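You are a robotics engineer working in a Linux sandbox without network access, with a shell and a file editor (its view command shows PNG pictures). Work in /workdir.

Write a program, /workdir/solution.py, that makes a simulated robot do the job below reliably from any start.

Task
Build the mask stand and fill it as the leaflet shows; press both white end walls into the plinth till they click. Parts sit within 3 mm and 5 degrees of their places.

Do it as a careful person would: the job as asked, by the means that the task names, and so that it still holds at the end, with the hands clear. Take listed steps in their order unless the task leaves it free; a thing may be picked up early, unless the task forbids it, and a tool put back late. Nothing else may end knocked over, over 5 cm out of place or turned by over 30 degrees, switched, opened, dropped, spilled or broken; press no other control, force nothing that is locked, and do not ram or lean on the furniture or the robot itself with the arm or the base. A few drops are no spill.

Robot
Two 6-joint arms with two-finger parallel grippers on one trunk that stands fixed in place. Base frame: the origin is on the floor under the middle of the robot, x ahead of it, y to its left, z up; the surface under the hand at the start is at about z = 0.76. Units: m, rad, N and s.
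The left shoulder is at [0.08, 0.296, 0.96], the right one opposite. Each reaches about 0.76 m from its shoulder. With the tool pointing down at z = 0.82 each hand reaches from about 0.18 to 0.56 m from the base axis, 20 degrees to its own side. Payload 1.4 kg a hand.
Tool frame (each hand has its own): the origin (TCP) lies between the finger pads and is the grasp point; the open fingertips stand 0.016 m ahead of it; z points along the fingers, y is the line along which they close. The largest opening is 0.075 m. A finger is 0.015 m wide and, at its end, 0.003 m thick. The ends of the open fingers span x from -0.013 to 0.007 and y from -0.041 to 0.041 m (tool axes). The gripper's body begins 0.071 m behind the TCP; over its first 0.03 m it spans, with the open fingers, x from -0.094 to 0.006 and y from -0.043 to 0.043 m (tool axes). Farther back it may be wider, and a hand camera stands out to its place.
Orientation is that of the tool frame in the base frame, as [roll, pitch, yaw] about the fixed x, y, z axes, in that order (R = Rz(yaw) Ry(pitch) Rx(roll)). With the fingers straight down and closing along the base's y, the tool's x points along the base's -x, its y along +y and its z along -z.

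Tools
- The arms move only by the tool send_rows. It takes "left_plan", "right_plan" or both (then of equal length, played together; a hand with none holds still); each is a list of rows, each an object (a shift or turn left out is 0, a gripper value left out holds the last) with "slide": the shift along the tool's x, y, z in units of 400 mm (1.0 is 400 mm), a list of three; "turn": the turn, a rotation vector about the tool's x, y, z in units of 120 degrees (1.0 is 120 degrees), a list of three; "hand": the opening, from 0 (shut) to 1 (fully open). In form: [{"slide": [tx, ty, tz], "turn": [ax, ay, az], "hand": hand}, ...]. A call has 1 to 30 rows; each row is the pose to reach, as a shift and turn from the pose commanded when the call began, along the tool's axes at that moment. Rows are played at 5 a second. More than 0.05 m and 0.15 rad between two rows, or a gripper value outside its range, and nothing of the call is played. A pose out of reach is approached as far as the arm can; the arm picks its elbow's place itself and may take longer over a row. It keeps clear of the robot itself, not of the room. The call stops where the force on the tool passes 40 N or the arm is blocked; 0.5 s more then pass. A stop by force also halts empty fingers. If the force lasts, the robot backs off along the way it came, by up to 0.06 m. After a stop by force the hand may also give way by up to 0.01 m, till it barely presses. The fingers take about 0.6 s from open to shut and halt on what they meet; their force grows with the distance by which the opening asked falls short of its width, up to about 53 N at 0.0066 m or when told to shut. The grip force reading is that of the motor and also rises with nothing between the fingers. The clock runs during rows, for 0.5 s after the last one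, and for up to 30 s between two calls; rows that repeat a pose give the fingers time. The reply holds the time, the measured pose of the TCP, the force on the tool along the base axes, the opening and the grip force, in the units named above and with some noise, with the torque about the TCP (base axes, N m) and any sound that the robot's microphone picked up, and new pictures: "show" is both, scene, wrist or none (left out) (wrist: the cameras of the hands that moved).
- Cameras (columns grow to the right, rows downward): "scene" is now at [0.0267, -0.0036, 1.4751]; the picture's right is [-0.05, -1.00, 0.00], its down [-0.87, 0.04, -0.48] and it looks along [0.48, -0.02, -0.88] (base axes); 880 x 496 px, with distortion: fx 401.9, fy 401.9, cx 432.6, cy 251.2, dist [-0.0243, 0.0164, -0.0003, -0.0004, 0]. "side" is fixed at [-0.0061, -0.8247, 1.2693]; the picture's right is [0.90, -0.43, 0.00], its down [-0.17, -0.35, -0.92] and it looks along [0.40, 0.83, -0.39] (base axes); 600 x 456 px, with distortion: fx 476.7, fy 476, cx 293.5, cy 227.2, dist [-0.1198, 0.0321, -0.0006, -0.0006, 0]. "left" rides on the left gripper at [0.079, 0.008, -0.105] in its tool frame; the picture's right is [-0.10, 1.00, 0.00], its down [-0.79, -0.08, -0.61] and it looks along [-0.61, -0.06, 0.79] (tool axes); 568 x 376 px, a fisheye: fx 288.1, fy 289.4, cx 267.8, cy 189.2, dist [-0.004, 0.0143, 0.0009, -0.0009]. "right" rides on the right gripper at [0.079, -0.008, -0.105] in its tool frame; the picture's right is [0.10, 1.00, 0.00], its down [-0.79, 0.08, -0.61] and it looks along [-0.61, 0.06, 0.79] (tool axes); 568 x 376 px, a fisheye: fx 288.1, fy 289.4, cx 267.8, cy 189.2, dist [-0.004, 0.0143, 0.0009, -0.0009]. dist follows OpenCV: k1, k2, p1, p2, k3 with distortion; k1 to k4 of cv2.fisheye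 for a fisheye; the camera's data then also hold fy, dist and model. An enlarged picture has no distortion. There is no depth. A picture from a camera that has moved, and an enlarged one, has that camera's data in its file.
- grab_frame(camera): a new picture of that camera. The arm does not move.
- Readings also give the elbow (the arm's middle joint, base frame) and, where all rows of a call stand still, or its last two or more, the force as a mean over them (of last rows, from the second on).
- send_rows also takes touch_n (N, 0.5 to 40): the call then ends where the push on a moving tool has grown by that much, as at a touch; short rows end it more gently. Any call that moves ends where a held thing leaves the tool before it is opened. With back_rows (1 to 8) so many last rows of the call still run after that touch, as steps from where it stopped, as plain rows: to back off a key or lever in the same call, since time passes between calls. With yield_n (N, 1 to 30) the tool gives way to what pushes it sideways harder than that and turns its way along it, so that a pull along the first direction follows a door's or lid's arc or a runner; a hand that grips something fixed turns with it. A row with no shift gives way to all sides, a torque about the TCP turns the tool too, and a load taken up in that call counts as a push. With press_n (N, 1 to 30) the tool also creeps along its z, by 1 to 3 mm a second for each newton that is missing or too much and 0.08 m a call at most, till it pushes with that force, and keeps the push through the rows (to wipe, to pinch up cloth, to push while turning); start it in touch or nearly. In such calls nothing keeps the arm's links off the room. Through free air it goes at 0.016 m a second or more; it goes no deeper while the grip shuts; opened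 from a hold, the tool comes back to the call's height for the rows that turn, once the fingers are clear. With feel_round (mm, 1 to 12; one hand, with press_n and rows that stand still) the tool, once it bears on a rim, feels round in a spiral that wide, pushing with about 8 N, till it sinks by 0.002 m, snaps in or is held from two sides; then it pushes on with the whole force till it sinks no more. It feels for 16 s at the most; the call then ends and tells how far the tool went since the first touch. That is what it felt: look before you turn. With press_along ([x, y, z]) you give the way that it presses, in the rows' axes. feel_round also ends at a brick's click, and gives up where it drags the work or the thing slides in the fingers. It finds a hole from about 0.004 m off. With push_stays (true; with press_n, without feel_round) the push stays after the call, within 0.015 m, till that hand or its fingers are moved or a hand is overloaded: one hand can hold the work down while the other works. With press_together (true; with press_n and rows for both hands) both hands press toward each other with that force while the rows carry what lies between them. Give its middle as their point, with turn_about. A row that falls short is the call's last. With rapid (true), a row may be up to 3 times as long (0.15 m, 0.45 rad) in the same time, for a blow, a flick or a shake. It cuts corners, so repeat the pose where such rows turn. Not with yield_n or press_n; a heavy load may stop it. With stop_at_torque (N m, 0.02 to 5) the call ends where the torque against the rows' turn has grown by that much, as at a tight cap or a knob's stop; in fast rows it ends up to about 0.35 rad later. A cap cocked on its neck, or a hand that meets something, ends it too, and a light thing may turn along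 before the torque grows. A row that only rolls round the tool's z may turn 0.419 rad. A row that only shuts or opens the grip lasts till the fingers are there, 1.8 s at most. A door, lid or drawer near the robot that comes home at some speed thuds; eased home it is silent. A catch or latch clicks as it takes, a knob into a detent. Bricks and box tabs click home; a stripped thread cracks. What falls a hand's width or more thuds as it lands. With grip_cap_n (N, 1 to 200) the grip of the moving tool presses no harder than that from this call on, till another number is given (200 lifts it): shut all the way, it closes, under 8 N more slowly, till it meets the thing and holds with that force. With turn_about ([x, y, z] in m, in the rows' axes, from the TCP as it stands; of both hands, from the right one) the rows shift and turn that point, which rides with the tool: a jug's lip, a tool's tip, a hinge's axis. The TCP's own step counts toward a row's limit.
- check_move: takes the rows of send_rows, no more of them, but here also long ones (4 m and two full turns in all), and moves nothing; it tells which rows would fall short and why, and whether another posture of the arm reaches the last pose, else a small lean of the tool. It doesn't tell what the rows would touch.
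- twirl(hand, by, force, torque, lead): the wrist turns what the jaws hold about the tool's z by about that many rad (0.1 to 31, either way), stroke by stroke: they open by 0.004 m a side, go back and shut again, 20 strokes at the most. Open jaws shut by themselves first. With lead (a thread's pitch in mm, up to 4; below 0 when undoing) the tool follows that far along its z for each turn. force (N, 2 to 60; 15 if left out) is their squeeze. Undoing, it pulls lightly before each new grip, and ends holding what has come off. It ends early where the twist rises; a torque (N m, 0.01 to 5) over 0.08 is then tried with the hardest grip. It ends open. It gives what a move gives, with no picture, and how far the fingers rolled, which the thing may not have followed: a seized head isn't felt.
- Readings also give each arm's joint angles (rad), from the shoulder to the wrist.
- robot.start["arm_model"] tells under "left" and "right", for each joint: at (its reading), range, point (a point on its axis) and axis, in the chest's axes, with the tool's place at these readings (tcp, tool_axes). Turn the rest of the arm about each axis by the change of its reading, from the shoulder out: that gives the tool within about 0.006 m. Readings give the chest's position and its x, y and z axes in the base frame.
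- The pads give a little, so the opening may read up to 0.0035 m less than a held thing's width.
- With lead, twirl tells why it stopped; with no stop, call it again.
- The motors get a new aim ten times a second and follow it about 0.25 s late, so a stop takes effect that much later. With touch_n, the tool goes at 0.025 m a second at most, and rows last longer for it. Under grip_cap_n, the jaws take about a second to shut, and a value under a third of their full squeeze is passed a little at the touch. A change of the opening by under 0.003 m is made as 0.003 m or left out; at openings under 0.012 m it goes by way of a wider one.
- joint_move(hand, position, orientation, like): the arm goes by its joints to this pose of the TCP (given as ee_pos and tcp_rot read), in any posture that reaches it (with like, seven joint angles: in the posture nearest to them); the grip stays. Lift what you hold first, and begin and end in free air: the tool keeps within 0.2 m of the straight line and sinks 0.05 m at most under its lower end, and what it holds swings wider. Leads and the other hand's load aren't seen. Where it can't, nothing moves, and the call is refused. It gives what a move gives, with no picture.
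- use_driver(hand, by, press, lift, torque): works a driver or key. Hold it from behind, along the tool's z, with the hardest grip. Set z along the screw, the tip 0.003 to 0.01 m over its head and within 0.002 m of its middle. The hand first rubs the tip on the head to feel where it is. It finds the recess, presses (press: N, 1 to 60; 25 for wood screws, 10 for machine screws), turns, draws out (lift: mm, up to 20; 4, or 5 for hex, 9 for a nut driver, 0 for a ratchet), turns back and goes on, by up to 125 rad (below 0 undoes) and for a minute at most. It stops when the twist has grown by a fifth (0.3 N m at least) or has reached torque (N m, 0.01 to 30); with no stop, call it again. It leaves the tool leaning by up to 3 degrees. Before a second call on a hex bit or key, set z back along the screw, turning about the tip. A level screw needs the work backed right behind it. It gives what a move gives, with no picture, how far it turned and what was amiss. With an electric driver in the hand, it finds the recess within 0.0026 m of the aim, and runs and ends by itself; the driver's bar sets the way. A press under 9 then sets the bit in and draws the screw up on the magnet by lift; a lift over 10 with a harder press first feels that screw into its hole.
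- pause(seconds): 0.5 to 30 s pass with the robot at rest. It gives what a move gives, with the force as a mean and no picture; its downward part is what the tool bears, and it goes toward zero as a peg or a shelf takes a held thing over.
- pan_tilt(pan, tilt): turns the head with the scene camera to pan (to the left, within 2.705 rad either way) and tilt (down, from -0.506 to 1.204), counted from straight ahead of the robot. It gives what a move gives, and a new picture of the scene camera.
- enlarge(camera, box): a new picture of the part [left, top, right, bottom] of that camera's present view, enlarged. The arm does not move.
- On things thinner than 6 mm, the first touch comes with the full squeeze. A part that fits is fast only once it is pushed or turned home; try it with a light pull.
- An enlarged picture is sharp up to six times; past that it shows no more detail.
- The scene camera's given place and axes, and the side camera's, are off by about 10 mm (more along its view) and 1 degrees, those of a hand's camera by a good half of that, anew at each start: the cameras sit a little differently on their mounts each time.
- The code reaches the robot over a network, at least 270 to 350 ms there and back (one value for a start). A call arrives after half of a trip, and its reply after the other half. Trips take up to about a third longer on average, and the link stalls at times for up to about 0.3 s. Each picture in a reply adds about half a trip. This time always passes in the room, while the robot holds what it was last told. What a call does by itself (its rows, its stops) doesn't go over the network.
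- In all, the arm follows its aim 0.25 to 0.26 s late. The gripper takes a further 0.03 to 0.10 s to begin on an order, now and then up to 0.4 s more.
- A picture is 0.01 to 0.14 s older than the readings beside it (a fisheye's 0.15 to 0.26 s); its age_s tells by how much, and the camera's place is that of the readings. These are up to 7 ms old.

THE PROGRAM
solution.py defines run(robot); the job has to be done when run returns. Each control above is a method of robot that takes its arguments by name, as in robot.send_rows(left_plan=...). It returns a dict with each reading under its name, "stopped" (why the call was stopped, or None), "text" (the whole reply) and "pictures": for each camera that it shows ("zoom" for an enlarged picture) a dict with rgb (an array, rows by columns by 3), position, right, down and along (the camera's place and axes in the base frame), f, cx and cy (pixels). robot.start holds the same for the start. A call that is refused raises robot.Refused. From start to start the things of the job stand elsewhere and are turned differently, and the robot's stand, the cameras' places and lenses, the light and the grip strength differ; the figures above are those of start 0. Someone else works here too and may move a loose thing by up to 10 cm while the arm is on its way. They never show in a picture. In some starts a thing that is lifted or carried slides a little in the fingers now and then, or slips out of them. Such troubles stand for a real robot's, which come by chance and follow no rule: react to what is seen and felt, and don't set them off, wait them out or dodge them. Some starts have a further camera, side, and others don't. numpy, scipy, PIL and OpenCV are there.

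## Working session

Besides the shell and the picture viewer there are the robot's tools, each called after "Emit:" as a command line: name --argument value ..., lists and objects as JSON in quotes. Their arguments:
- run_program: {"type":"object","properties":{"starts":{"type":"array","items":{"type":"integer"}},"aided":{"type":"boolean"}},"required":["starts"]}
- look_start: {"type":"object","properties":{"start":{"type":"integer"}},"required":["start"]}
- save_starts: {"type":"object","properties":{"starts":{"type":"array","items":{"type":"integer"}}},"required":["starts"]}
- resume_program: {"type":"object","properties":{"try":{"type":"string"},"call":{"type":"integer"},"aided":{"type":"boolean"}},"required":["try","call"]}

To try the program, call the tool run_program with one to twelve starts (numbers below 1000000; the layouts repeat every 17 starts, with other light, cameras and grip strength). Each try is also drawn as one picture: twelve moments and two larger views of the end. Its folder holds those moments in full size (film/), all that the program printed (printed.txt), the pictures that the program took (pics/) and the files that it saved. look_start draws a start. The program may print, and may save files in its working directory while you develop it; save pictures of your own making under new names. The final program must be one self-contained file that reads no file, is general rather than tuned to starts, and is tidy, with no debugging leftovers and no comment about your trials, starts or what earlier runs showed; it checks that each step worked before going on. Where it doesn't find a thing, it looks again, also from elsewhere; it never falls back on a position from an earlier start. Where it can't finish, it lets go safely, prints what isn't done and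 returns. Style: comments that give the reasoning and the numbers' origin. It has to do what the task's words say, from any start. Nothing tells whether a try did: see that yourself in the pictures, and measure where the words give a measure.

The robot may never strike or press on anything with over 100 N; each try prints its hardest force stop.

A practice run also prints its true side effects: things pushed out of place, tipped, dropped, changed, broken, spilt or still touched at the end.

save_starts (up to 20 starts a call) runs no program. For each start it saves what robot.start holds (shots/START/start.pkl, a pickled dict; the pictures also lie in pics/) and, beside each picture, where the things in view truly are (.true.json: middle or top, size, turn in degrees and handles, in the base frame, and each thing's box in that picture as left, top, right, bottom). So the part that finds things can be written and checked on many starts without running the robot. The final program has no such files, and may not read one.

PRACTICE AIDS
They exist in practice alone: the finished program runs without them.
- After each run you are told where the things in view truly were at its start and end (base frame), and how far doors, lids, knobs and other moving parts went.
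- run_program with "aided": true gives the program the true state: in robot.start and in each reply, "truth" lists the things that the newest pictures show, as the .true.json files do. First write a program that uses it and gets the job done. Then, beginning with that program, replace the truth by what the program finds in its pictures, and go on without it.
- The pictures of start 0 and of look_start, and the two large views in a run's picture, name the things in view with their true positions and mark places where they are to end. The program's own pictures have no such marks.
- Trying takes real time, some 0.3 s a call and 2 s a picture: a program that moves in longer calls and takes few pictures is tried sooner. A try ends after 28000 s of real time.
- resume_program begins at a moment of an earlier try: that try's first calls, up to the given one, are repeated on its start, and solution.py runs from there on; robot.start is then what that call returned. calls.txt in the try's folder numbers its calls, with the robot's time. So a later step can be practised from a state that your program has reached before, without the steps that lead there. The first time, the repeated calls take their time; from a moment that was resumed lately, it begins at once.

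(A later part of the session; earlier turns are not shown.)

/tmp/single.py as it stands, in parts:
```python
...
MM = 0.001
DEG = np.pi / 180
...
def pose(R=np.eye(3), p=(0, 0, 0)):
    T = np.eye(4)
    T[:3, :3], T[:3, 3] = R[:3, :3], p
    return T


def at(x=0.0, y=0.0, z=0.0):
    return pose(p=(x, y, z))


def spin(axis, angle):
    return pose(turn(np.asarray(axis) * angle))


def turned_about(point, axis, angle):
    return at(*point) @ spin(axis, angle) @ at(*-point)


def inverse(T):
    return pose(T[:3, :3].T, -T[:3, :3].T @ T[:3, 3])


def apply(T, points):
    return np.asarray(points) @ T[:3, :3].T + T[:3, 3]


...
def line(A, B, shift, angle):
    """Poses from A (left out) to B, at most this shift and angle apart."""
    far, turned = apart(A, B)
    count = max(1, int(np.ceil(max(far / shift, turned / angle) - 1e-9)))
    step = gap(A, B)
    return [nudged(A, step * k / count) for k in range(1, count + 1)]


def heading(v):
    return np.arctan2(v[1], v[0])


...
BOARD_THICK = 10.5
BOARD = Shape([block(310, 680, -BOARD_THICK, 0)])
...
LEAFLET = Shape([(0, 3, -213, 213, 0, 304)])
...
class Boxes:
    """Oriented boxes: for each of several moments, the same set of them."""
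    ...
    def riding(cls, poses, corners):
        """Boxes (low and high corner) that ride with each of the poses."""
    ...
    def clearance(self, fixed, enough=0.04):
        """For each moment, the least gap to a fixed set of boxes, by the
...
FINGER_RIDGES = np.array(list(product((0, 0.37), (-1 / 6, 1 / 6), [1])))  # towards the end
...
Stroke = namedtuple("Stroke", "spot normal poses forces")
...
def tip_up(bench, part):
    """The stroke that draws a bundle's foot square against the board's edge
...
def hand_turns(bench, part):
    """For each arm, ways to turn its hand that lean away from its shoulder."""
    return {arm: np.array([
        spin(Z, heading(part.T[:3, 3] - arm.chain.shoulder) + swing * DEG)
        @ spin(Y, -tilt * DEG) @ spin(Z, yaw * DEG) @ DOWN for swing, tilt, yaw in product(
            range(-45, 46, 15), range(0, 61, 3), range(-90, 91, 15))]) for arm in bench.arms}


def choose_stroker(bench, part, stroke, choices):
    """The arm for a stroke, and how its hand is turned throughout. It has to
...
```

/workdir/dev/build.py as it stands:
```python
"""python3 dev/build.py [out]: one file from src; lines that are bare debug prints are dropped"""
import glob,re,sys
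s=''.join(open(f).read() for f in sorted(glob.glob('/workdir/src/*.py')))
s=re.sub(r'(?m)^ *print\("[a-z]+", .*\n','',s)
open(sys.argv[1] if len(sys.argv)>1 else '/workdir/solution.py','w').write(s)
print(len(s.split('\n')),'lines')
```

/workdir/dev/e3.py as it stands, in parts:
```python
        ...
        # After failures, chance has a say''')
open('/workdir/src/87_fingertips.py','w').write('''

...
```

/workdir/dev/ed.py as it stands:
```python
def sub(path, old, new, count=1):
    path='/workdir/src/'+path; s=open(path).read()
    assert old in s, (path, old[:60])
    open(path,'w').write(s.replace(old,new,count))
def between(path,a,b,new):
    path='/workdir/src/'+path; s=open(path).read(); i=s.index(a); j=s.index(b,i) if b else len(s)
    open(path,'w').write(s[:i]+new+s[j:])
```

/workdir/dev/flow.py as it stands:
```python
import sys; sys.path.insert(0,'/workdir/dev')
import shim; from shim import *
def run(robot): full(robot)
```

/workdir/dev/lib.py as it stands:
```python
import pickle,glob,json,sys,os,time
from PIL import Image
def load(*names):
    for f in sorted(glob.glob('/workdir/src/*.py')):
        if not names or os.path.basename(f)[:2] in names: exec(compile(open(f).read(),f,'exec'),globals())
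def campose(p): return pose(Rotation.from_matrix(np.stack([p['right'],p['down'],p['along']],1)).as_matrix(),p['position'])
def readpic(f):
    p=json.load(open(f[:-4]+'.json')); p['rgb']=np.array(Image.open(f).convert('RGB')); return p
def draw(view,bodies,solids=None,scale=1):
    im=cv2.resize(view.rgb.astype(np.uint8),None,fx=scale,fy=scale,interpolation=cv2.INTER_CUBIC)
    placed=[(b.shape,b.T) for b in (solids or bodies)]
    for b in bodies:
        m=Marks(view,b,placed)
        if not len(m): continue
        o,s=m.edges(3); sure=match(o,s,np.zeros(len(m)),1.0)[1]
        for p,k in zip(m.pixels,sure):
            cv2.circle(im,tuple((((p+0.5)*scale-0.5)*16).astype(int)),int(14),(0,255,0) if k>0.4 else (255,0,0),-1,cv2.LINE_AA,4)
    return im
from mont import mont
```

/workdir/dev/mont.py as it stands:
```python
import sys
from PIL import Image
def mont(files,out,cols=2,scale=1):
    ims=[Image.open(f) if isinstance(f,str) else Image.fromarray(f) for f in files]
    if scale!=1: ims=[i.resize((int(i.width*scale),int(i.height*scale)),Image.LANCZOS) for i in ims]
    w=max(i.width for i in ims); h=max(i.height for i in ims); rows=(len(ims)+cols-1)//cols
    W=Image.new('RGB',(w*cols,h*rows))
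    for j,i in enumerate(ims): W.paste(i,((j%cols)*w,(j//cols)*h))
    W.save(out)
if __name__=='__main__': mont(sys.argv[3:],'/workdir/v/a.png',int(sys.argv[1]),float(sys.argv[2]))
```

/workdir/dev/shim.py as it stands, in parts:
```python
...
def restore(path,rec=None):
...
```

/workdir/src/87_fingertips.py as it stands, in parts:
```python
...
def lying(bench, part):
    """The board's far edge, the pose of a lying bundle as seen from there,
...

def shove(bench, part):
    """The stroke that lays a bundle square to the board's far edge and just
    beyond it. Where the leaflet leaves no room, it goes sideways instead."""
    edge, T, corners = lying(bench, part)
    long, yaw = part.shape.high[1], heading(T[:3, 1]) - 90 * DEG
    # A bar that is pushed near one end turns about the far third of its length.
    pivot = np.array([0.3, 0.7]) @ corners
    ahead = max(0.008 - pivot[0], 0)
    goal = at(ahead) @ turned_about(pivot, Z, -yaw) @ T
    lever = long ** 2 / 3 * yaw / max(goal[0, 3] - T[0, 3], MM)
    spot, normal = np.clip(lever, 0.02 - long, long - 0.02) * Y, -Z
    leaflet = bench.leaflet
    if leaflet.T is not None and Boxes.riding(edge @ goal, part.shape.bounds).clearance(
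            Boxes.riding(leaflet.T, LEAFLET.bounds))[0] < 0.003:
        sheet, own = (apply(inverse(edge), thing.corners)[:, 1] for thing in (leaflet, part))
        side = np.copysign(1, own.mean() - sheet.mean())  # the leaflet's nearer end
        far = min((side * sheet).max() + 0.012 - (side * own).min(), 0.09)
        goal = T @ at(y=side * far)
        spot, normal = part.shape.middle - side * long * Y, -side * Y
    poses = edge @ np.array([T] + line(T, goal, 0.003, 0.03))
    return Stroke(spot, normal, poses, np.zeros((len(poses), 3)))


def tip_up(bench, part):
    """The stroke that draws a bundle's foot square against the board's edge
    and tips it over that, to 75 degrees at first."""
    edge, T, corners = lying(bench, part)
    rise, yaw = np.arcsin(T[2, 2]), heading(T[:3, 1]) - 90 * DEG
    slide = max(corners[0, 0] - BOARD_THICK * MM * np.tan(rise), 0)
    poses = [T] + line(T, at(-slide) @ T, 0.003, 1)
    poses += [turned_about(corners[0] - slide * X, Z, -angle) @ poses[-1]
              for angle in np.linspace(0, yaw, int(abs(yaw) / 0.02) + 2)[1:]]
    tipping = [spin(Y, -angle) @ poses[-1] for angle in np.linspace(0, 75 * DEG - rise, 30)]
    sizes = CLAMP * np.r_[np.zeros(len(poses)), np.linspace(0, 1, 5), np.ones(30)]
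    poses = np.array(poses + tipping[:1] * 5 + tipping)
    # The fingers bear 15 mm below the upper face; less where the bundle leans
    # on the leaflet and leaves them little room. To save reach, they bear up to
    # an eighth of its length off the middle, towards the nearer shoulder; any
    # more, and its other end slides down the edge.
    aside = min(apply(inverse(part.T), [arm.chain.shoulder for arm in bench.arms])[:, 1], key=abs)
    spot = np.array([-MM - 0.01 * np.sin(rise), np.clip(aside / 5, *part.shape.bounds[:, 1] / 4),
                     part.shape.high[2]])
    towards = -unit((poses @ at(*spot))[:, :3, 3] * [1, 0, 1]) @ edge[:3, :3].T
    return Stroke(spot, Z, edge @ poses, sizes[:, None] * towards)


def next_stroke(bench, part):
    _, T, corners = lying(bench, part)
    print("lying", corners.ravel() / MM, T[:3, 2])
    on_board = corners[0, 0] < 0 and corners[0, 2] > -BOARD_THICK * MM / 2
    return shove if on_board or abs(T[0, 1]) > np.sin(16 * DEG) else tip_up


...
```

View /workdir/v/a.png

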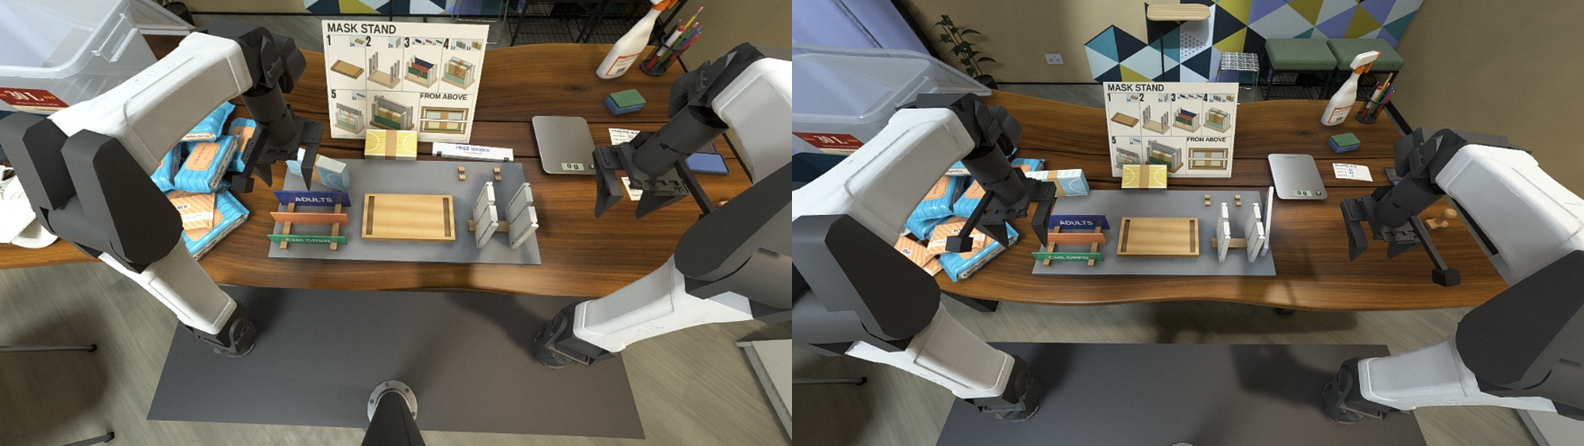

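```bash
cd /workdir; cat > dev/t_slope.py <<'E'
import sys; sys.path.insert(0,'/workdir/dev')
import shim; from shim import *
import lib
b=restore('/workdir/runs/'+sys.argv[1])
p=[x for x in b.bundles if 'yellow' in x.name][0]
edge=b.board.T@at(BOARD.high[0])
print(b.board.T[:3,3],heading(b.board.T[:3,0])/DEG,(inverse(edge)@b.leaflet.T)[:3,3])
def flat(x,y): return edge@at(x,y,-0.0105+0.016)@spin(Y,90*DEG)
def slope(T,turned):
    r=FINGER_RIDGES@(inverse(T)@turned)[:,:3,:3].transpose(0,2,1)
    return np.degrees(np.arctan2(r@Z,r@X).max(1))[0]
import builtins; real=builtins.print
builtins.print=lambda *a,**k:None
b.leaflet.T=at(0.006)@b.leaflet.T
for y in (0.05,0.1,0.15,0.2,0.25):
    p.T=flat(0.0005,y)
    st=tip_up(b,p)
    try:
        a,turned=choose_stroker(b,p,st,hand_turns(b,p))
        real(y,a.side,'slope %.1f'%slope(p.T,turned),turned[0,:3,2])
    except Trouble as e: real(y,'none')
    for zz in (0.0425,0.025):
        T=p.T; side=1
        poses=np.array([T]+line(T,T@at(y=0.08),0.003,0.03))
        st=Stroke(np.array([0,-0.075,zz]),-Y,poses,np.zeros((len(poses),3)))
        try:
            a,turned=choose_stroker(b,p,st,hand_turns(b,p))
            real('    slide',zz,a.side,turned[0,:3,2],turned[0,:3,0])
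        except Trouble as e: real('    slide none')
E
python3 dev/t_slope.py 071_start2055/cp_382.pkl;python3 dev/t_slope.py 071_start2052/cp_604.pkl
```

```text
[0.51 0.07 0.77] -0.6589907194791947 [ 0.07 -0.04 -0.01]
0.05 none
    slide 0.0425 left [ 0.74 -0.23 -0.63] [-0.21  0.81 -0.55]
    slide 0.025 left [ 0.64 -0.2  -0.74] [ 0.1   0.98 -0.17]
0.1 none
    slide 0.0425 left [ 0.65 -0.15 -0.74] [ 0.03  0.98 -0.17]
    slide 0.025 left [ 0.61 -0.14 -0.78] [ 0.02  0.99 -0.16]
0.15 left slope 59.6 [ 0.68 -0.29 -0.67]
    slide 0.0425 left [ 0.66  0.26 -0.71] [-0.   -0.94 -0.35]
    slide 0.025 left [ 0.62 -0.09 -0.78] [-0.26  0.91 -0.31]
0.2 none
    slide 0.0425 left [ 0.67 -0.04 -0.74] [-0.32  0.89 -0.33]
    slide 0.025 left [ 0.63 -0.04 -0.78] [-0.34  0.89 -0.31]
0.25 none
    slide none
    slide none
[ 0.43 -0.01  0.77] 0.647947336088879 [ 0.11  0.01 -0.01]
0.05 left slope 35.2 [ 0.35 -0.52 -0.78]
    slide 0.0425 right [ 0.48  0.57 -0.67] [-0.76  0.65 -0.  ]
    slide 0.025 right [ 0.43  0.51 -0.74] [-0.76  0.65 -0.  ]
0.1 left slope 32.5 [ 0.25 -0.58 -0.78]
    slide 0.0425 right [ 0.56  0.44 -0.71] [-0.62  0.79 -0.  ]
    slide 0.025 left [ 0.58 -0.06 -0.81] [ 0.11  0.99 -0.  ]
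0.15 left slope 30.3 [ 0.26 -0.48 -0.84]
    slide 0.0425 left [ 0.59 -0.01 -0.81] [ 0.02  1.   -0.  ]
    slide 0.025 left [ 0.54 -0.01 -0.84] [ 0.02  1.   -0.  ]
0.2 left slope 29.2 [ 0.28 -0.41 -0.87]
    slide 0.0425 left [ 0.63  0.05 -0.78] [-0.07  1.   -0.  ]
    slide 0.025 left [ 0.54  0.04 -0.84] [-0.07  1.   -0.  ]
0.25 left slope 30.0 [ 0.33 -0.23 -0.91]
    slide 0.0425 left [ 0.58  0.1  -0.81] [-0.17  0.99 -0.  ]
    slide 0.025 left [ 0.54  0.09 -0.84] [-0.17  0.99 -0.  ]
```

```bash
cd /workdir; cat src/99_run.py; grep -n "stand_up" -B12 -A12 src/90_steps.py | head -120; sed -n 120,140p dev/shim.py; sed -n 74,135p runs/071_start2052/log.txt | cut -c1-200
```

```text
# ------------------------------------------------------------------ the job

ATTEMPTS = 8  # for each part


def recover(bench, arm):
    """After a mishap: note if the load has left the hand, and free the fingers."""
    arm.note(bench.robot.call("pause", seconds=1.0))
    if arm.adrift:
        arm.regain()
    if arm.load and not arm.holds():
        arm.load.T, arm.load = None, None
    if not arm.load and arm.opening > 2 * MM:
        arm.set_opening(min(arm.opening + 0.012, arm.WIDEST))
    elif arm.load and bench.plinth.T is not None:
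        lift_clear(bench, arm)


def attempt(bench, action, *arguments):
    """Try an action. If it goes wrong, make both arms safe and tell why."""
    try:
        action(bench, *arguments)
    except Trouble as trouble:
        for arm in bench.arms:
            with suppress(Trouble):
                recover(bench, arm)
        return trouble
    return None


def build(bench):
    get_ready(bench)
    # Lying bundles are stood up first, while there are no walls yet to knock.
    attempt(bench, survey)
    for part in bench.bundles:
        attempt(bench, stand_up, part)
    for step in bench.steps:
        failures = Counter()

        def urgency(part):
            """Within a step the order is free. A difficult part waits its
            turn, unless it is in a hand or left in the others' way."""
            return not bench.holder(part), failures[part] - 3 * bench.on_plinth(part)

        while todo := [part for part in step if not part.carrier]:
            part = min(todo, key=urgency)
            if trouble := attempt(bench, install, part, failures[part]):
                failures[part] += 1
                # What a hand never got near to may have been mistaken from afar.
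                if part.T is not None and not part.confirmed:
                    bench.refute(part, part.T)
                if step is not bench.walls:
                    attempt(bench, click_walls)
                if failures[part] == ATTEMPTS:
                    raise trouble
        # A catch that is sprung later on gets more tries after each step. In
        # case a pop went unheard, both walls get one more press at the end.
        trouble = attempt(bench, click_walls, step is bench.steps[-1])
        if trouble and any(wall.click_force == np.inf for wall in bench.walls):
            raise trouble


def run(robot):
    bench = Bench(robot)
    try:
        build(bench)
    except Trouble as trouble:
        print(f"Not finished: {trouble}.")
    for arm in bench.arms:
        with suppress(Trouble):
            if arm.load:
                bench.travel(arm, at(z=0.025) @ arm.load.origin @ arm.grip)
                set_down(bench, arm)
    with suppress(Trouble):
        bench.park_both()
    for part in bench.parts:
        if not part.carrier:
            print(f"Not done: the {part.name} is not in its place.")
    if bench.robot.latched < 2:
        print("Not done: not both walls were heard to click and stay so.")
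399-    left, right = bench.walls
400-    if (all(wall.T is not None and not bench.holder(wall) and not bench.on_plinth(wall)
401-            for wall in bench.walls) and left.T[1, 3] < right.T[1, 3]):
402-        left.T, right.T = right.T, left.T
403-
404-
405-def install(bench, part, failures):
406-    survey(bench)
407-    deal_walls(bench)
408-    if part.T is None or bench.plinth.T is None:
409-        raise Trouble(f"the {part.name} or the plinth is not to be seen")
410-    if part in bench.bundles and not bench.holder(part):
411:        stand_up(bench, part)
412-    arm = get_hold(bench, part, failures)
413-    if (abs(foot_of(part, bench.plinth.T @ part.place)) > (0.008, 0.02, part.mouth - 0.003)).any():
414-        enter(bench, arm)
415-    descend(bench, arm)
416-    # The pictures measure to about a millimetre, so first leave that in hand.
417-    allowed = TOLERANCE - MM * (failures < 2)
418-    if part in bench.walls:
419-        # It is left standing on its catch, up to 3 mm high, to be pressed later.
420-        allowed += 3 * MM
421-    elif part in bench.bundles:
422-        centre(bench, arm)
423-    part.ride_on(bench.plinth)
    try: lib.run(rec)
    finally: print('# end t=%.0f real=%.0f calls=%d'%(rec.last['time'],time.time()-t0,rec.n))
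_follow=Bench.follow_load
def follow_load(self,arm,views,loose):
    if DUMP:
        rec=self.robot.controls
        d=dict(side=arm.side,load=arm.load.name,grip=arm.grip,mount=arm.mount,hand=arm.hand,camera=arm.camera.T,loose=loose,truth=rec.truth,
            things={t.name:(t.T,t.carrier and t.carrier.name) for t in self.things},caller=[f.name for f in __import__('traceback').extract_stack()][-7:-3],
            views=[dict(png=cv2.imencode('.png',v.rgb.astype(np.uint8))[1],f=v.f,centre=v.centre,T=v.camera.T,b=(v.blockers.middles,v.blockers.axes,np.array(v.blockers.halves))) for v in views])
        pickle.dump(d,open('d%03d.pkl'%rec.n,'wb'))
    return _follow(self,arm,views,loose)
DUMP=True; Bench.follow_load=follow_load
def _tinit(s,m): Exception.__init__(s,m); print('trouble',m)
Trouble.__init__=_tinit
_finit=Fit.__init__
def _fi(s,views,seen,solids,free,*a,**k): s.free=free; _finit(s,views,seen,solids,free,*a,**k)
Fit.__init__=_fi
end [-24.52  10.04 -39.33]
36 l c q [ 0.41  0.8   1.34  0.49  1.19 -1.16] move [ -2  -5 -33  38  -1  -2] err [ 0  5 -3  1  1  4] sag [ 0  1 -6  5 -1  0] [0.0 0.2 -1.6 | 0.0 0.2 0.2] 
37 l c q [ 0.38  0.71  1.39  0.55  1.18 -1.19] move [ -27 -101   50   57  -14  -29] err [ 0  9 -3 11  0 -2] sag [ 0  1 -6  5 -1  0] [-2.0 0.6 -4.7 | 0.4 0.8 -0.1] 
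checkpoint 037 call 37
== t=137 ['left wall']
39 l f q [-0.78 -0.12  1.82  1.1   0.84 -1.37] move [-1155  -825   431   536  -334  -173] err [-1  0 -4  9 -3 -5] sag [ 1  1 -4  1  1  2] [-0.6 -0.6 0.8 | -0.1 0.0 -0.2] 
cand yellow bundle 115 0.73 25 0.62 [627.08  35.5  761.47] 0.99
cand yellow bundle 91 0.76 9 0.50 [610.31  35.92 758.07] 1.00
cand yellow bundle 103 0.83 26 0.65 [587.57  35.01 791.21] -0.18
cand yellow bundle 90 0.97 26 0.51 [674.34  35.59 776.09] -0.01
41 r f q [-0.06 -0.31  2.1   0.99  1.56 -0.03] move [ 780 -203  297 -148  735 1447] err [ 3 -1  0 -3  2 -3] sag [ 0  1 -4  2 -2  1] [0.5 0.2 0.3 | -0.2 -0.2 0.3] 
42 r 937 0.86 0 -0.05725 -0.30632 2.10316 0.98885 1.56470 -0.02608 -0.93745 -0.00784 0.34802 0.31642 -0.00293 0.99989 0.01464 -0.30115 -0.34810 0.01271 -0.93737 0.97327
  [42] look r d[-1.1 5.9 1.7 | 0.9 -0.2 0.1] all:937/0.86  ends  views 937/0.86  0.6s
cand yellow bundle 4 0.75 14 0.00 [ 789.74 -521.09  760.  ] 1.00
cand yellow bundle 6 0.50 3 0.00 [ 625.74 -423.2   759.98] 1.00
cand yellow bundle 5 1.00 7 0.00 [ 742.79 -479.64  760.  ] 1.00
cand yellow bundle 12 0.42 2 0.00 [ 767.74 -512.57  760.  ] 1.00
cand yellow bundle 51 0.88 21 0.58 [590.82  35.73 775.54] 0.02
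cand yellow bundle 58 0.86 19 0.61 [675.66  36.81 776.98] -0.01
cand yellow bundle 34 0.71 3 0.72 [593.79 -24.6  775.93] -0.00
44 r f q [ 0.33  0.2   1.77  0.64  1.57 -0.  ] move [ 386  500 -327 -344    9   24] err [ 0  5 -3 -1  0  1] sag [-1 -1 -3  2 -2  1] [0.7 0.5 -0.9 | 0.0 0.1 -0.0] 
45 r 643 0.93 0 0.32871 0.19912 1.77282 0.64471 1.57386 -0.00091 -0.81163 -0.35797 0.46164 0.46267 -0.31103 0.93373 0.17721 -0.16026 -0.49449 0.00024 -0.86919 0.94623
  [45] look r d[0.0 -0.4 -0.1 | -0.1 0.2 -0.0] all:643/0.93  ends  views 643/0.93  0.4s
cand yellow bundle 69 0.39 5 0.67 [641.52  49.42 759.95] 1.00
cand yellow bundle 56 0.86 25 0.59 [591.04  36.48 775.41] 0.02
cand yellow bundle 61 0.84 29 0.61 [676.21  37.37 777.14] -0.02
cand leaflet 79 0.99 180 0.64 [680.4   10.23 760.01] 0.87
cand leaflet 72 0.74 96 0.49 [ 691.26 -105.33  760.  ] 0.87
lying [  2.07 -32.82 -11.13   3.03 117.18 -11.41] [ 1.   -0.01  0.02]
stroker left 6.9 [ 0.37 -0.56 -0.74] [ 0.3   0.83 -0.47] slope 0
49 r f q [-0.85 -0.08  1.79  1.14  0.85 -1.49] move [-1175  -282    16   495  -723 -1486] err [ 0  1  2  5 -3 -5] sag [-1 -1 -3  0  0  3] [-0.4 1.3 -0.8 | 0.3 0.1 0.3] 
51 l f q [ 0.32  1.11  0.83  0.56  1.14 -1.24] move [1096 1237 -984 -538  301  126] err [ 3 -4 -5  1  1  3] sag [-1  3 -2  0  0  1] [0.7 -2.3 4.5 | -0.2 -0.4 -0.0] 
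53 l 744 0.94 0 0.32391 1.11338 0.82901 0.56205 1.14120 -1.24185 0.29211 0.87876 0.37744 0.67684 0.83129 -0.03816 -0.55452 0.08341 -0.47289 0.47574 -0.74165 0.83660
  [53] look l d[1.3 2.3 -0.2 | 0.1 0.2 0.6] all:744/0.94 yellowb:467/0.97 ends yellowb:228/0.99 views 219/0.93 525/0.95  0.3s
lying [  0.2  -34.62 -11.1    0.38 115.38 -11.3 ] [ 1.   -0.    0.01]
stroker left 7.0 [ 0.37 -0.56 -0.74] [ 0.3   0.83 -0.47] slope 0
54 l f q [ 0.35  1.25  0.68  0.56  1.15 -1.22] move [  28  152 -175   20   11   17] err [ -3 -14  27 -22   1   4] sag [  1   9 -11   9   0  -1] [0.9 1.9 1.0 | -0.2 -0.3 0.4] 
56 l 555 0.98 0 0.34944 1.25158 0.68108 0.55961 1.15324 -1.22081 0.30175 0.88102 0.36436 0.68599 0.82748 -0.05221 -0.55906 0.06214 -0.47351 0.47020 -0.74478 0.80595
  [56] look l d[-0.5 -2.4 -0.2 | 0.2 0.5 -0.7] all:555/0.98 yellowb:340/0.98 ends yellowb:182/0.98 views 117/0.96 438/0.99  0.3s
start [-0.28 -0.56  0.59] [1.   0.01 0.01]
57 l c q [ 0.35  1.25  0.71  0.49  1.15 -1.22] move [  0  13  38 -57   4   5] err [  3 -12  -5 -11 -11  -5] sag [  1   9 -11   9   0  -1] [3.5 -5.5 11.5 | -0.9 -1.5 -0.8] 
startz [ 3.61 -5.46 11.43] 0.7141204408137016
58 l c q [ 0.35  1.26  0.7   0.5   1.15 -1.22] move [-3 19 10 -2 11  5] err [  2 -11 -22  13  -8   1] sag [  1   9 -11   9   0  -1] [3.0 -4.1 13.7 | -0.8 -0.9 -0.4] 
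startz [ 3.18 -4.04  8.64] 0.7024377750229841
59 l c q [ 0.35  1.27  0.71  0.47  1.14 -1.22] move [ -2  18  26 -25   8  -1] err [  2 -13 -14  -6 -12  -2] sag [  1   9 -11   9   0  -1] [5.1 -5.4 14.8 | -1.1 -1.7 -0.6] 
startz [ 5.3  -5.34  4.71] 0.7147940358929172
61 l c q [ 0.41  0.79  1.4   0.42  1.2  -1.15] move [  63 -489  690  -58   54   67] err [-1 16 -5  7 -1  0] sag [  1   9 -11   9   0  -1] [-1.6 1.3 -7.6 | 0.4 0.9 0.0] 
end [-26.09  10.83 -43.04]
62 l c q [ 0.41  0.8   1.37  0.46  1.2  -1.15] move [ -2  -5 -32  38  -1  -2] err [0 6 0 1 0 0] sag [  1   9 -11   9   0  -1] [-0.8 0.2 -3.3 | 0.2 0.3 -0.0] 
63 l c q [ 0.38  0.71  1.41  0.52  1.18 -1.18] move [ -28 -103   47   58  -14  -25] err [-1 15 -3  6  0 -2] sag [  1   9 -11   9   0  -1] [-1.5 1.4 -7.4 | 0.4 0.9 -0.0] 
checkpoint 063 call 63
== t=222 ['left wall']
65 l f q [-0.77 -0.11  1.82  1.1   0.84 -1.36] move [-1157  -828   410   564  -343  -185] err [ 3  8 -8  9  0  1] sag [-1  6 -8  5  0 -1] [0.3 -0.8 -0.5 | -0.4 0.4 -0.1] 
cand yellow bundle 115 0.70 30 0.66 [626.    35.51 762.2 ] 0.99
cand yellow bundle 103 0.89 27 0.65 [587.38  34.6  791.19] -0.18
cand leaflet 100 1.00 240 0.64 [695.86   5.9  759.99] 0.87
cand leaflet 99 0.55 98 0.67 [698.36 113.18 760.01] 0.87
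checkpoint 067 call 67
== t=231 ['left wall']
plan left wall 1.0
70 r f q [ 0.32 -0.    1.96  0.84  1.69  0.33] move [1165   80  172 -302  844 1818] err [-1 -1 -1 -2  0  3] sag [ 0 -1 -3  1  0  1] [1.1 0.0 0.8 | 0.2 -0.3 -0.2] 
72 r 1837 0.84 0 0.31776 -0.00245 1.96163 0.83937 1.69176 0.32991 -0.93847 -0.00413 0.34532 0.37741 -0.00293 0.99999 0.00401 -0.19842 -0.34534 0.00275 -0.93848 0.94492
```

```bash
cd /workdir/dev; cat > /tmp/e.py <<'E'
from ed import *
f='87_fingertips.py'
between(f,'def shove(bench, part):','def tip_up(bench, part):','''def push(edge, T, goal, spot, normal):
    poses = edge @ np.array([T] + line(T, goal, 0.003, 0.03))
    return Stroke(spot, normal, poses, np.zeros((len(poses), 3)))


def push_sideways(part, edge, T, far):
    normal = -np.sign(far) * Y
    return push(edge, T, T @ at(y=far), part.shape.middle + part.shape.high * normal, normal)


def shove(bench, part):
    """The stroke that lays a bundle square to the board's far edge and just
    beyond it. Where the leaflet leaves no room, it goes sideways instead."""
    edge, T, corners = lying(bench, part)
    long, yaw = part.shape.high[1], heading(T[:3, 1]) - 90 * DEG
    # A bar that is pushed near one end turns about the far third of its length.
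    pivot = np.array([0.3, 0.7]) @ corners
    ahead = max(0.008 - pivot[0], 0)
    goal = at(ahead) @ turned_about(pivot, Z, -yaw) @ T
    leaflet = bench.leaflet
    if leaflet.T is not None and Boxes.riding(edge @ goal, part.shape.bounds).clearance(
            Boxes.riding(leaflet.T, LEAFLET.bounds))[0] < 0.003:
        sheet, own = (apply(inverse(edge), thing.corners)[:, 1] for thing in (leaflet, part))
        side = np.copysign(1, own.mean() - sheet.mean())  # the leaflet's nearer end
        far = min((side * sheet).max() + 0.012 - (side * own).min(), 0.09)
        return push_sideways(part, edge, T, side * far)
    lever = long ** 2 / 3 * yaw / max(goal[0, 3] - T[0, 3], MM)
    return push(edge, T, goal, np.clip(lever, 0.02 - long, long - 0.02) * Y, -Z)


def to_shoulder(bench, T):
    """How far the nearer shoulder is to the left of a pose."""
    return min(apply(inverse(T), [arm.chain.shoulder for arm in bench.arms])[:, 1], key=abs)


def bring_nearer(bench, part):
    """The stroke that slides a bundle along the edge towards the nearer
    shoulder. Midway between the two, the fingers lean too far to hold on."""
    edge, T, _ = lying(bench, part)
    return push_sideways(part, edge, T, np.copysign(0.08, to_shoulder(bench, edge @ at(y=T[1, 3]))))


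''')
sub(f,'''    aside = min(apply(inverse(part.T), [arm.chain.shoulder for arm in bench.arms])[:, 1], key=abs)
    spot = np.array([-MM - 0.01 * np.sin(rise), np.clip(aside / 5, *part.shape.bounds[:, 1] / 4),
                     part.shape.high[2]])
''','''    aside = np.clip(to_shoulder(bench, part.T) / 5, *part.shape.bounds[:, 1] / 4)
    spot = np.array([-MM - 0.01 * np.sin(rise), aside, part.shape.high[2]])
''')
sub(f,'''    _, T, corners = lying(bench, part)
    print("lying", corners.ravel() / MM, T[:3, 2])
    on_board = corners[0, 0] < 0 and corners[0, 2] > -BOARD_THICK * MM / 2
    return shove if on_board or abs(T[0, 1]) > np.sin(16 * DEG) else tip_up
''','''    edge, T, corners = lying(bench, part)
    print("lying", corners.ravel() / MM, T[:3, 2])
    on_board = corners[0, 0] < 0 and corners[0, 2] > -BOARD_THICK * MM / 2
    if on_board or abs(T[0, 1]) > np.sin(16 * DEG):
        return shove
    far_off = abs(to_shoulder(bench, edge @ at(y=T[1, 3]))) > 0.23
    return bring_nearer if far_off and T[2, 2] < np.sin(7 * DEG) else tip_up
''')
E
PYTHONPATH=. python3 /tmp/e.py; cat ed.py; sed -n '/^def push(/,/^def stroking/p' ../src/87_fingertips.py
```

```text
def sub(path, old, new, count=1):
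    path='/workdir/src/'+path; s=open(path).read()
    assert old in s, (path, old[:60])
    open(path,'w').write(s.replace(old,new,count))
def between(path,a,b,new):
    path='/workdir/src/'+path; s=open(path).read(); i=s.index(a); j=s.index(b,i) if b else len(s)
    open(path,'w').write(s[:i]+new+s[j:])
def push(edge, T, goal, spot, normal):
    poses = edge @ np.array([T] + line(T, goal, 0.003, 0.03))
    return Stroke(spot, normal, poses, np.zeros((len(poses), 3)))


def push_sideways(part, edge, T, far):
    normal = -np.sign(far) * Y
    return push(edge, T, T @ at(y=far), part.shape.middle + part.shape.high * normal, normal)


def shove(bench, part):
    """The stroke that lays a bundle square to the board's far edge and just
    beyond it. Where the leaflet leaves no room, it goes sideways instead."""
    edge, T, corners = lying(bench, part)
    long, yaw = part.shape.high[1], heading(T[:3, 1]) - 90 * DEG
    # A bar that is pushed near one end turns about the far third of its length.
    pivot = np.array([0.3, 0.7]) @ corners
    ahead = max(0.008 - pivot[0], 0)
    goal = at(ahead) @ turned_about(pivot, Z, -yaw) @ T
    leaflet = bench.leaflet
    if leaflet.T is not None and Boxes.riding(edge @ goal, part.shape.bounds).clearance(
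            Boxes.riding(leaflet.T, LEAFLET.bounds))[0] < 0.003:
        sheet, own = (apply(inverse(edge), thing.corners)[:, 1] for thing in (leaflet, part))
        side = np.copysign(1, own.mean() - sheet.mean())  # the leaflet's nearer end
        far = min((side * sheet).max() + 0.012 - (side * own).min(), 0.09)
        return push_sideways(part, edge, T, side * far)
    lever = long ** 2 / 3 * yaw / max(goal[0, 3] - T[0, 3], MM)
    return push(edge, T, goal, np.clip(lever, 0.02 - long, long - 0.02) * Y, -Z)


def to_shoulder(bench, T):
    """How far the nearer shoulder is to the left of a pose."""
    return min(apply(inverse(T), [arm.chain.shoulder for arm in bench.arms])[:, 1], key=abs)


def bring_nearer(bench, part):
    """The stroke that slides a bundle along the edge towards the nearer
    shoulder. Midway between the two, the fingers lean too far to hold on."""
    edge, T, _ = lying(bench, part)
    return push_sideways(part, edge, T, np.copysign(0.08, to_shoulder(bench, edge @ at(y=T[1, 3]))))


def tip_up(bench, part):
    """The stroke that draws a bundle's foot square against the board's edge
    and tips it over that, to 75 degrees at first."""
    edge, T, corners = lying(bench, part)
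    rise, yaw = np.arcsin(T[2, 2]), heading(T[:3, 1]) - 90 * DEG
    slide = max(corners[0, 0] - BOARD_THICK * MM * np.tan(rise), 0)
    poses = [T] + line(T, at(-slide) @ T, 0.003, 1)
    poses += [turned_about(corners[0] - slide * X, Z, -angle) @ poses[-1]
              for angle in np.linspace(0, yaw, int(abs(yaw) / 0.02) + 2)[1:]]
    tipping = [spin(Y, -angle) @ poses[-1] for angle in np.linspace(0, 75 * DEG - rise, 30)]
    sizes = CLAMP * np.r_[np.zeros(len(poses)), np.linspace(0, 1, 5), np.ones(30)]
    poses = np.array(poses + tipping[:1] * 5 + tipping)
    # The fingers bear 15 mm below the upper face; less where the bundle leans
    # on the leaflet and leaves them little room. To save reach, they bear up to
    # an eighth of its length off the middle, towards the nearer shoulder; any
    # more, and its other end slides down the edge.
    aside = np.clip(to_shoulder(bench, part.T) / 5, *part.shape.bounds[:, 1] / 4)
    spot = np.array([-MM - 0.01 * np.sin(rise), aside, part.shape.high[2]])
    towards = -unit((poses @ at(*spot))[:, :3, 3] * [1, 0, 1]) @ edge[:3, :3].T
    return Stroke(spot, Z, edge @ poses, sizes[:, None] * towards)


def next_stroke(bench, part):
    edge, T, corners = lying(bench, part)
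    print("lying", corners.ravel() / MM, T[:3, 2])
    on_board = corners[0, 0] < 0 and corners[0, 2] > -BOARD_THICK * MM / 2
    if on_board or abs(T[0, 1]) > np.sin(16 * DEG):
        return shove
    far_off = abs(to_shoulder(bench, edge @ at(y=T[1, 3]))) > 0.23
    return bring_nearer if far_off and T[2, 2] < np.sin(7 * DEG) else tip_up


def stroking(part, stroke, T, turns):
```

```bash
cd /workdir; cp solution.py dev/single_v3.py; cp dev/flow.py solution.py; echo 071_start2052/cp_037.pkl > dev/resume.txt; ls runs | tail -3; grep -nE "^(lying|stroker|end|checkpoint) " runs/068_start233/log.txt | head -30
```

```text
071_start2056
071_start2069
071_start2072
49:checkpoint 016 call 16
52:lying [  1.34 -33.13  -9.62   6.19 116.78 -11.6 ] [ 0.98 -0.03  0.21]
53:stroker left 2.4 [ 0.35 -0.57 -0.74] [ 0.33  0.82 -0.47] slope 25
57:lying [  1.61 -33.26 -10.08   6.3  116.65 -11.82] [ 0.98 -0.03  0.21]
58:stroker left 2.2 [ 0.35 -0.57 -0.74] [ 0.33  0.82 -0.47] slope 25
63:stroker left 2.2 [ 0.35 -0.57 -0.74] [ 0.33  0.82 -0.47] slope 25
68:stroker left 2.2 [ 0.35 -0.57 -0.74] [ 0.33  0.82 -0.47] slope 25
78:end [ 3.47  1.44 -1.82]
86:checkpoint 043 call 43
95:lying [  3.61 -31.62 -13.7    6.9  118.35 -14.54] [ 1.   -0.02  0.08]
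96:stroker left 4.2 [ 0.35 -0.57 -0.74] [ 0.32  0.82 -0.47] slope 32
100:lying [  1.19 -31.62 -11.15   4.07 118.35 -11.58] [ 1.   -0.02  0.1 ]
101:stroker left 3.8 [ 0.35 -0.57 -0.74] [ 0.32  0.82 -0.47] slope 32
113:end [-26.    11.74 -39.66]
116:checkpoint 061 call 61
124:lying [ -0.4  -32.55 -10.36  -0.15 117.45 -10.79] [ 1. -0. -0.]
125:stroker left 5.9 [ 0.35 -0.57 -0.74] [ 0.33  0.82 -0.47] slope 37
129:lying [  0.19 -32.43 -11.14   0.22 117.57 -11.08] [ 1. -0.  0.]
130:stroker left 5.7 [ 0.35 -0.57 -0.74] [ 0.33  0.82 -0.47] slope 36
135:stroker left 5.7 [ 0.35 -0.57 -0.74] [ 0.33  0.82 -0.47] slope 36
147:end [-24.95  10.5  -38.74]
150:checkpoint 082 call 82
157:lying [ -0.73 -32.82 -10.46   0.13 117.18 -11.14] [ 1.   -0.01  0.  ]
158:stroker left 5.9 [ 0.35 -0.57 -0.74] [ 0.33  0.82 -0.47] slope 37
162:lying [  0.13 -32.88 -11.16   0.17 117.12 -11.14] [ 1. -0.  0.]
163:stroker left 5.7 [ 0.35 -0.57 -0.74] [ 0.33  0.82 -0.47] slope 36
168:stroker left 5.7 [ 0.35 -0.57 -0.74] [ 0.33  0.82 -0.47] slope 36
173:stroker left 5.7 [ 0.35 -0.57 -0.74] [ 0.33  0.82 -0.47] slope 36
185:end [-23.17   9.45 -36.73]
188:checkpoint 106 call 106
```

Emit:
resume_program --try "071_start2052" --call 37

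```text
start 2052: the program ran to its end; ended at 1635 s after 601 calls; force stops 0; side effects: none; picture: runs/072_start2052/film.png
truly, at the start (base frame, m): green panel middle [0.3, 0.217, 0.794], turned -90.0 degrees; orange panel middle [0.355, 0.217, 0.8], turned -90.0 degrees; blue panel middle [0.41, 0.217, 0.806], turned -90.0 degrees; yellow mask bundle middle [0.612, 0.021, 0.784], turned -91.0 degrees; blue mask bundle middle [0.499, 0.218, 0.817], turned -111.0 degrees; header rail middle [0.607, -0.221, 0.766], turned 85.0 degrees; grooved end wall middle [0.355, -0.21, 0.836], turned -90.0 degrees; grooved end wall middle [0.355, -0.295, 0.836], turned -90.0 degrees; mask stand plinth middle [0.375, -0.03, 0.782], turned -90.0 degrees; grey parts board middle [0.415, -0.02, 0.773], turned -90.0 degrees; kitchen scale tare button middle [0.554, -0.555, 0.779], slid to -0.0 (shut 0.0, open 0.002); wet wipe pack middle [0.334, 0.488, 0.785], turned -40.0 degrees; travel wipe sachet middle [0.353, 0.538, 0.815], turned -78.0 degrees; kitchen scale middle [0.64, -0.5, 0.769], turned -90.0 degrees; wet wipe pack middle [0.502, 0.509, 0.836], turned -7.0 degrees; packing card middle [0.5, -0.71, 0.76], turned -86.0 degrees
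truly, at the end (base frame, m): green panel middle [0.326, -0.031, 0.816], turned -90.0 degrees; orange panel middle [0.374, -0.03, 0.822], turned -90.0 degrees; blue panel middle [0.421, -0.029, 0.828], turned -90.0 degrees; yellow mask bundle middle [0.349, -0.03, 0.835], turned -90.0 degrees; blue mask bundle middle [0.396, -0.029, 0.839], turned 90.0 degrees; header rail middle [0.374, -0.03, 0.911], turned 90.0 degrees; grooved end wall middle [0.373, 0.068, 0.844], turned -90.0 degrees; grooved end wall middle [0.374, -0.128, 0.844], turned -89.0 degrees; travel wipe sachet middle [0.353, 0.538, 0.815], turned -78.0 degrees; wet wipe pack middle [0.334, 0.488, 0.785], turned -40.0 degrees; wet wipe pack middle [0.502, 0.509, 0.836], turned -7.0 degrees; wet wipe pack middle [0.414, 0.559, 0.785], turned -37.0 degrees; wet wipe pack middle [0.592, 0.565, 0.876], turned -88.0 degrees; wet wipe pack middle [0.497, 0.648, 0.834], turned -165.0 degrees; travel wipe sachet middle [0.283, 0.666, 0.766], turned -126.0 degrees; wet wipe pack middle [0.464, 0.656, 0.785], turned -33.0 degrees
truly, parts that move: kitchen scale tare button slides from 0 (shut) to 2 (open) mm: -0 at the start, -0 to -0 on the way, -0 at the end
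# end t=1634 real=1714 calls=638
```

```bash
cd /workdir; grep -nE "^(lying|stroker|end|startz|short|trouble) " runs/072_start2052/log.txt | cut -c1-150 | head -70
```

```text
7:lying [ -1.99 -34.94  -7.76  -1.26 115.05  -9.74] [ 1. -0. -0.]
8:stroker right 1.1 [ 0.51  0.59 -0.63] [-0.75  0.66 -0.  ] slope 0
12:lying [  0.02 -34.51 -10.95   0.16 115.49 -10.94] [ 1.   -0.    0.01]
13:stroker right 1.1 [ 0.51  0.59 -0.63] [-0.75  0.66 -0.  ] slope 0
18:stroker right 1.1 [ 0.51  0.59 -0.63] [-0.75  0.66 -0.  ] slope 0
24:startz [-0.06 -0.24  0.46] 1.4443872697605622
26:end [ 1.14 -1.15  2.08]
37:lying [  0.23  43.61 -11.13   4.48 193.55 -10.37] [ 1.   -0.03  0.  ]
38:stroker left 5.9 [ 0.27 -0.57 -0.78] [ 0.4   0.8  -0.44] slope 0
42:lying [  0.36  43.77 -11.22   5.33 193.69 -11.3 ] [ 1.   -0.03  0.01]
43:stroker left 5.5 [ 0.27 -0.57 -0.78] [ 0.4   0.8  -0.44] slope 0
49:startz [-1.05  0.48  2.16] 0.6705255113640429
51:startz [-1.97  0.49 -1.54] 0.6885117589371881
53:end [ 6.5   0.62 -2.24]
55:short 19.5 [ 12.15  43.22  -4.62  12.25 193.22  -5.11] [-4.27 19.52 88.37]
58:short -0.7 [ 13.03  43.21  -0.47  13.28 193.21  -0.73] [-3.33 19.91 89.11]
```

```bash
cd /workdir; cp -r src src_bak_072; python3 dev/build.py; python3 dev/lint.py solution.py | grep -v shadows; python3 -m py_compile solution.py && wc -l solution.py; grep -n "print(" solution.py; grep -niE "\b(trial|start [0-9]|run [0-9]|layout|earlier|debug|TODO|truth|open\(|pickle)" solution.py | head; awk 'length>100' solution.py | wc -l; sed -n 1,30p solution.py
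```

```text
2920 lines
unused top []
unused attrs set()
outline unused {'eye'}
hand_view undefined {'HAND_BOX'}
2907         print(f"Not finished: {trouble}.")
2917             print(f"Not done: the {part.name} is not in its place.")
2919         print("Not done: not both walls were heard to click and stay so.")
2919 solution.py
2907:        print(f"Not finished: {trouble}.")
2917:            print(f"Not done: the {part.name} is not in its place.")
2919:        print("Not done: not both walls were heard to click and stay so.")
264:        boxes, todo = [], full.copy()
265:        while todo.any():
266:            low = np.argwhere(todo)[0]
274:            todo[tuple(map(slice, low, high))] = False
2884:        while todo := [part for part in step if not part.carrier]:
2885:            part = min(todo, key=urgency)
0
"""Builds the mask stand and fills it, in the leaflet's order: both end walls
into the plinth till they click, the three panels, the two bundles, the rail.

The fits have half a millimetre of play, and the arms' readings err by ten
times that. So everything is done by sight. Edge models of the parts are
searched for in the pictures and fitted to them; the same fits tell where the
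cameras and the hands truly are, and how a part lies in the fingers. Each part
is taken (and passed from hand to hand if need be), lined up over its place,
lowered in stages, let go and measured. What goes wrong raises Trouble; then
the table is surveyed anew, and the part is tried again from where it is.
"""

import re
from collections import Counter, namedtuple
from contextlib import suppress
from functools import cached_property
from itertools import pairwise, product

import cv2
import numpy as np
from scipy.sparse.csgraph import shortest_path
from scipy.spatial.transform import Rotation

# ------------------------------------------------------------------ poses
# A pose is a 4 x 4 matrix. Lengths are in metres; MM and DEG make small
# figures readable.

MM = 0.001
DEG = np.pi / 180
X, Y, Z = np.eye(3)
```

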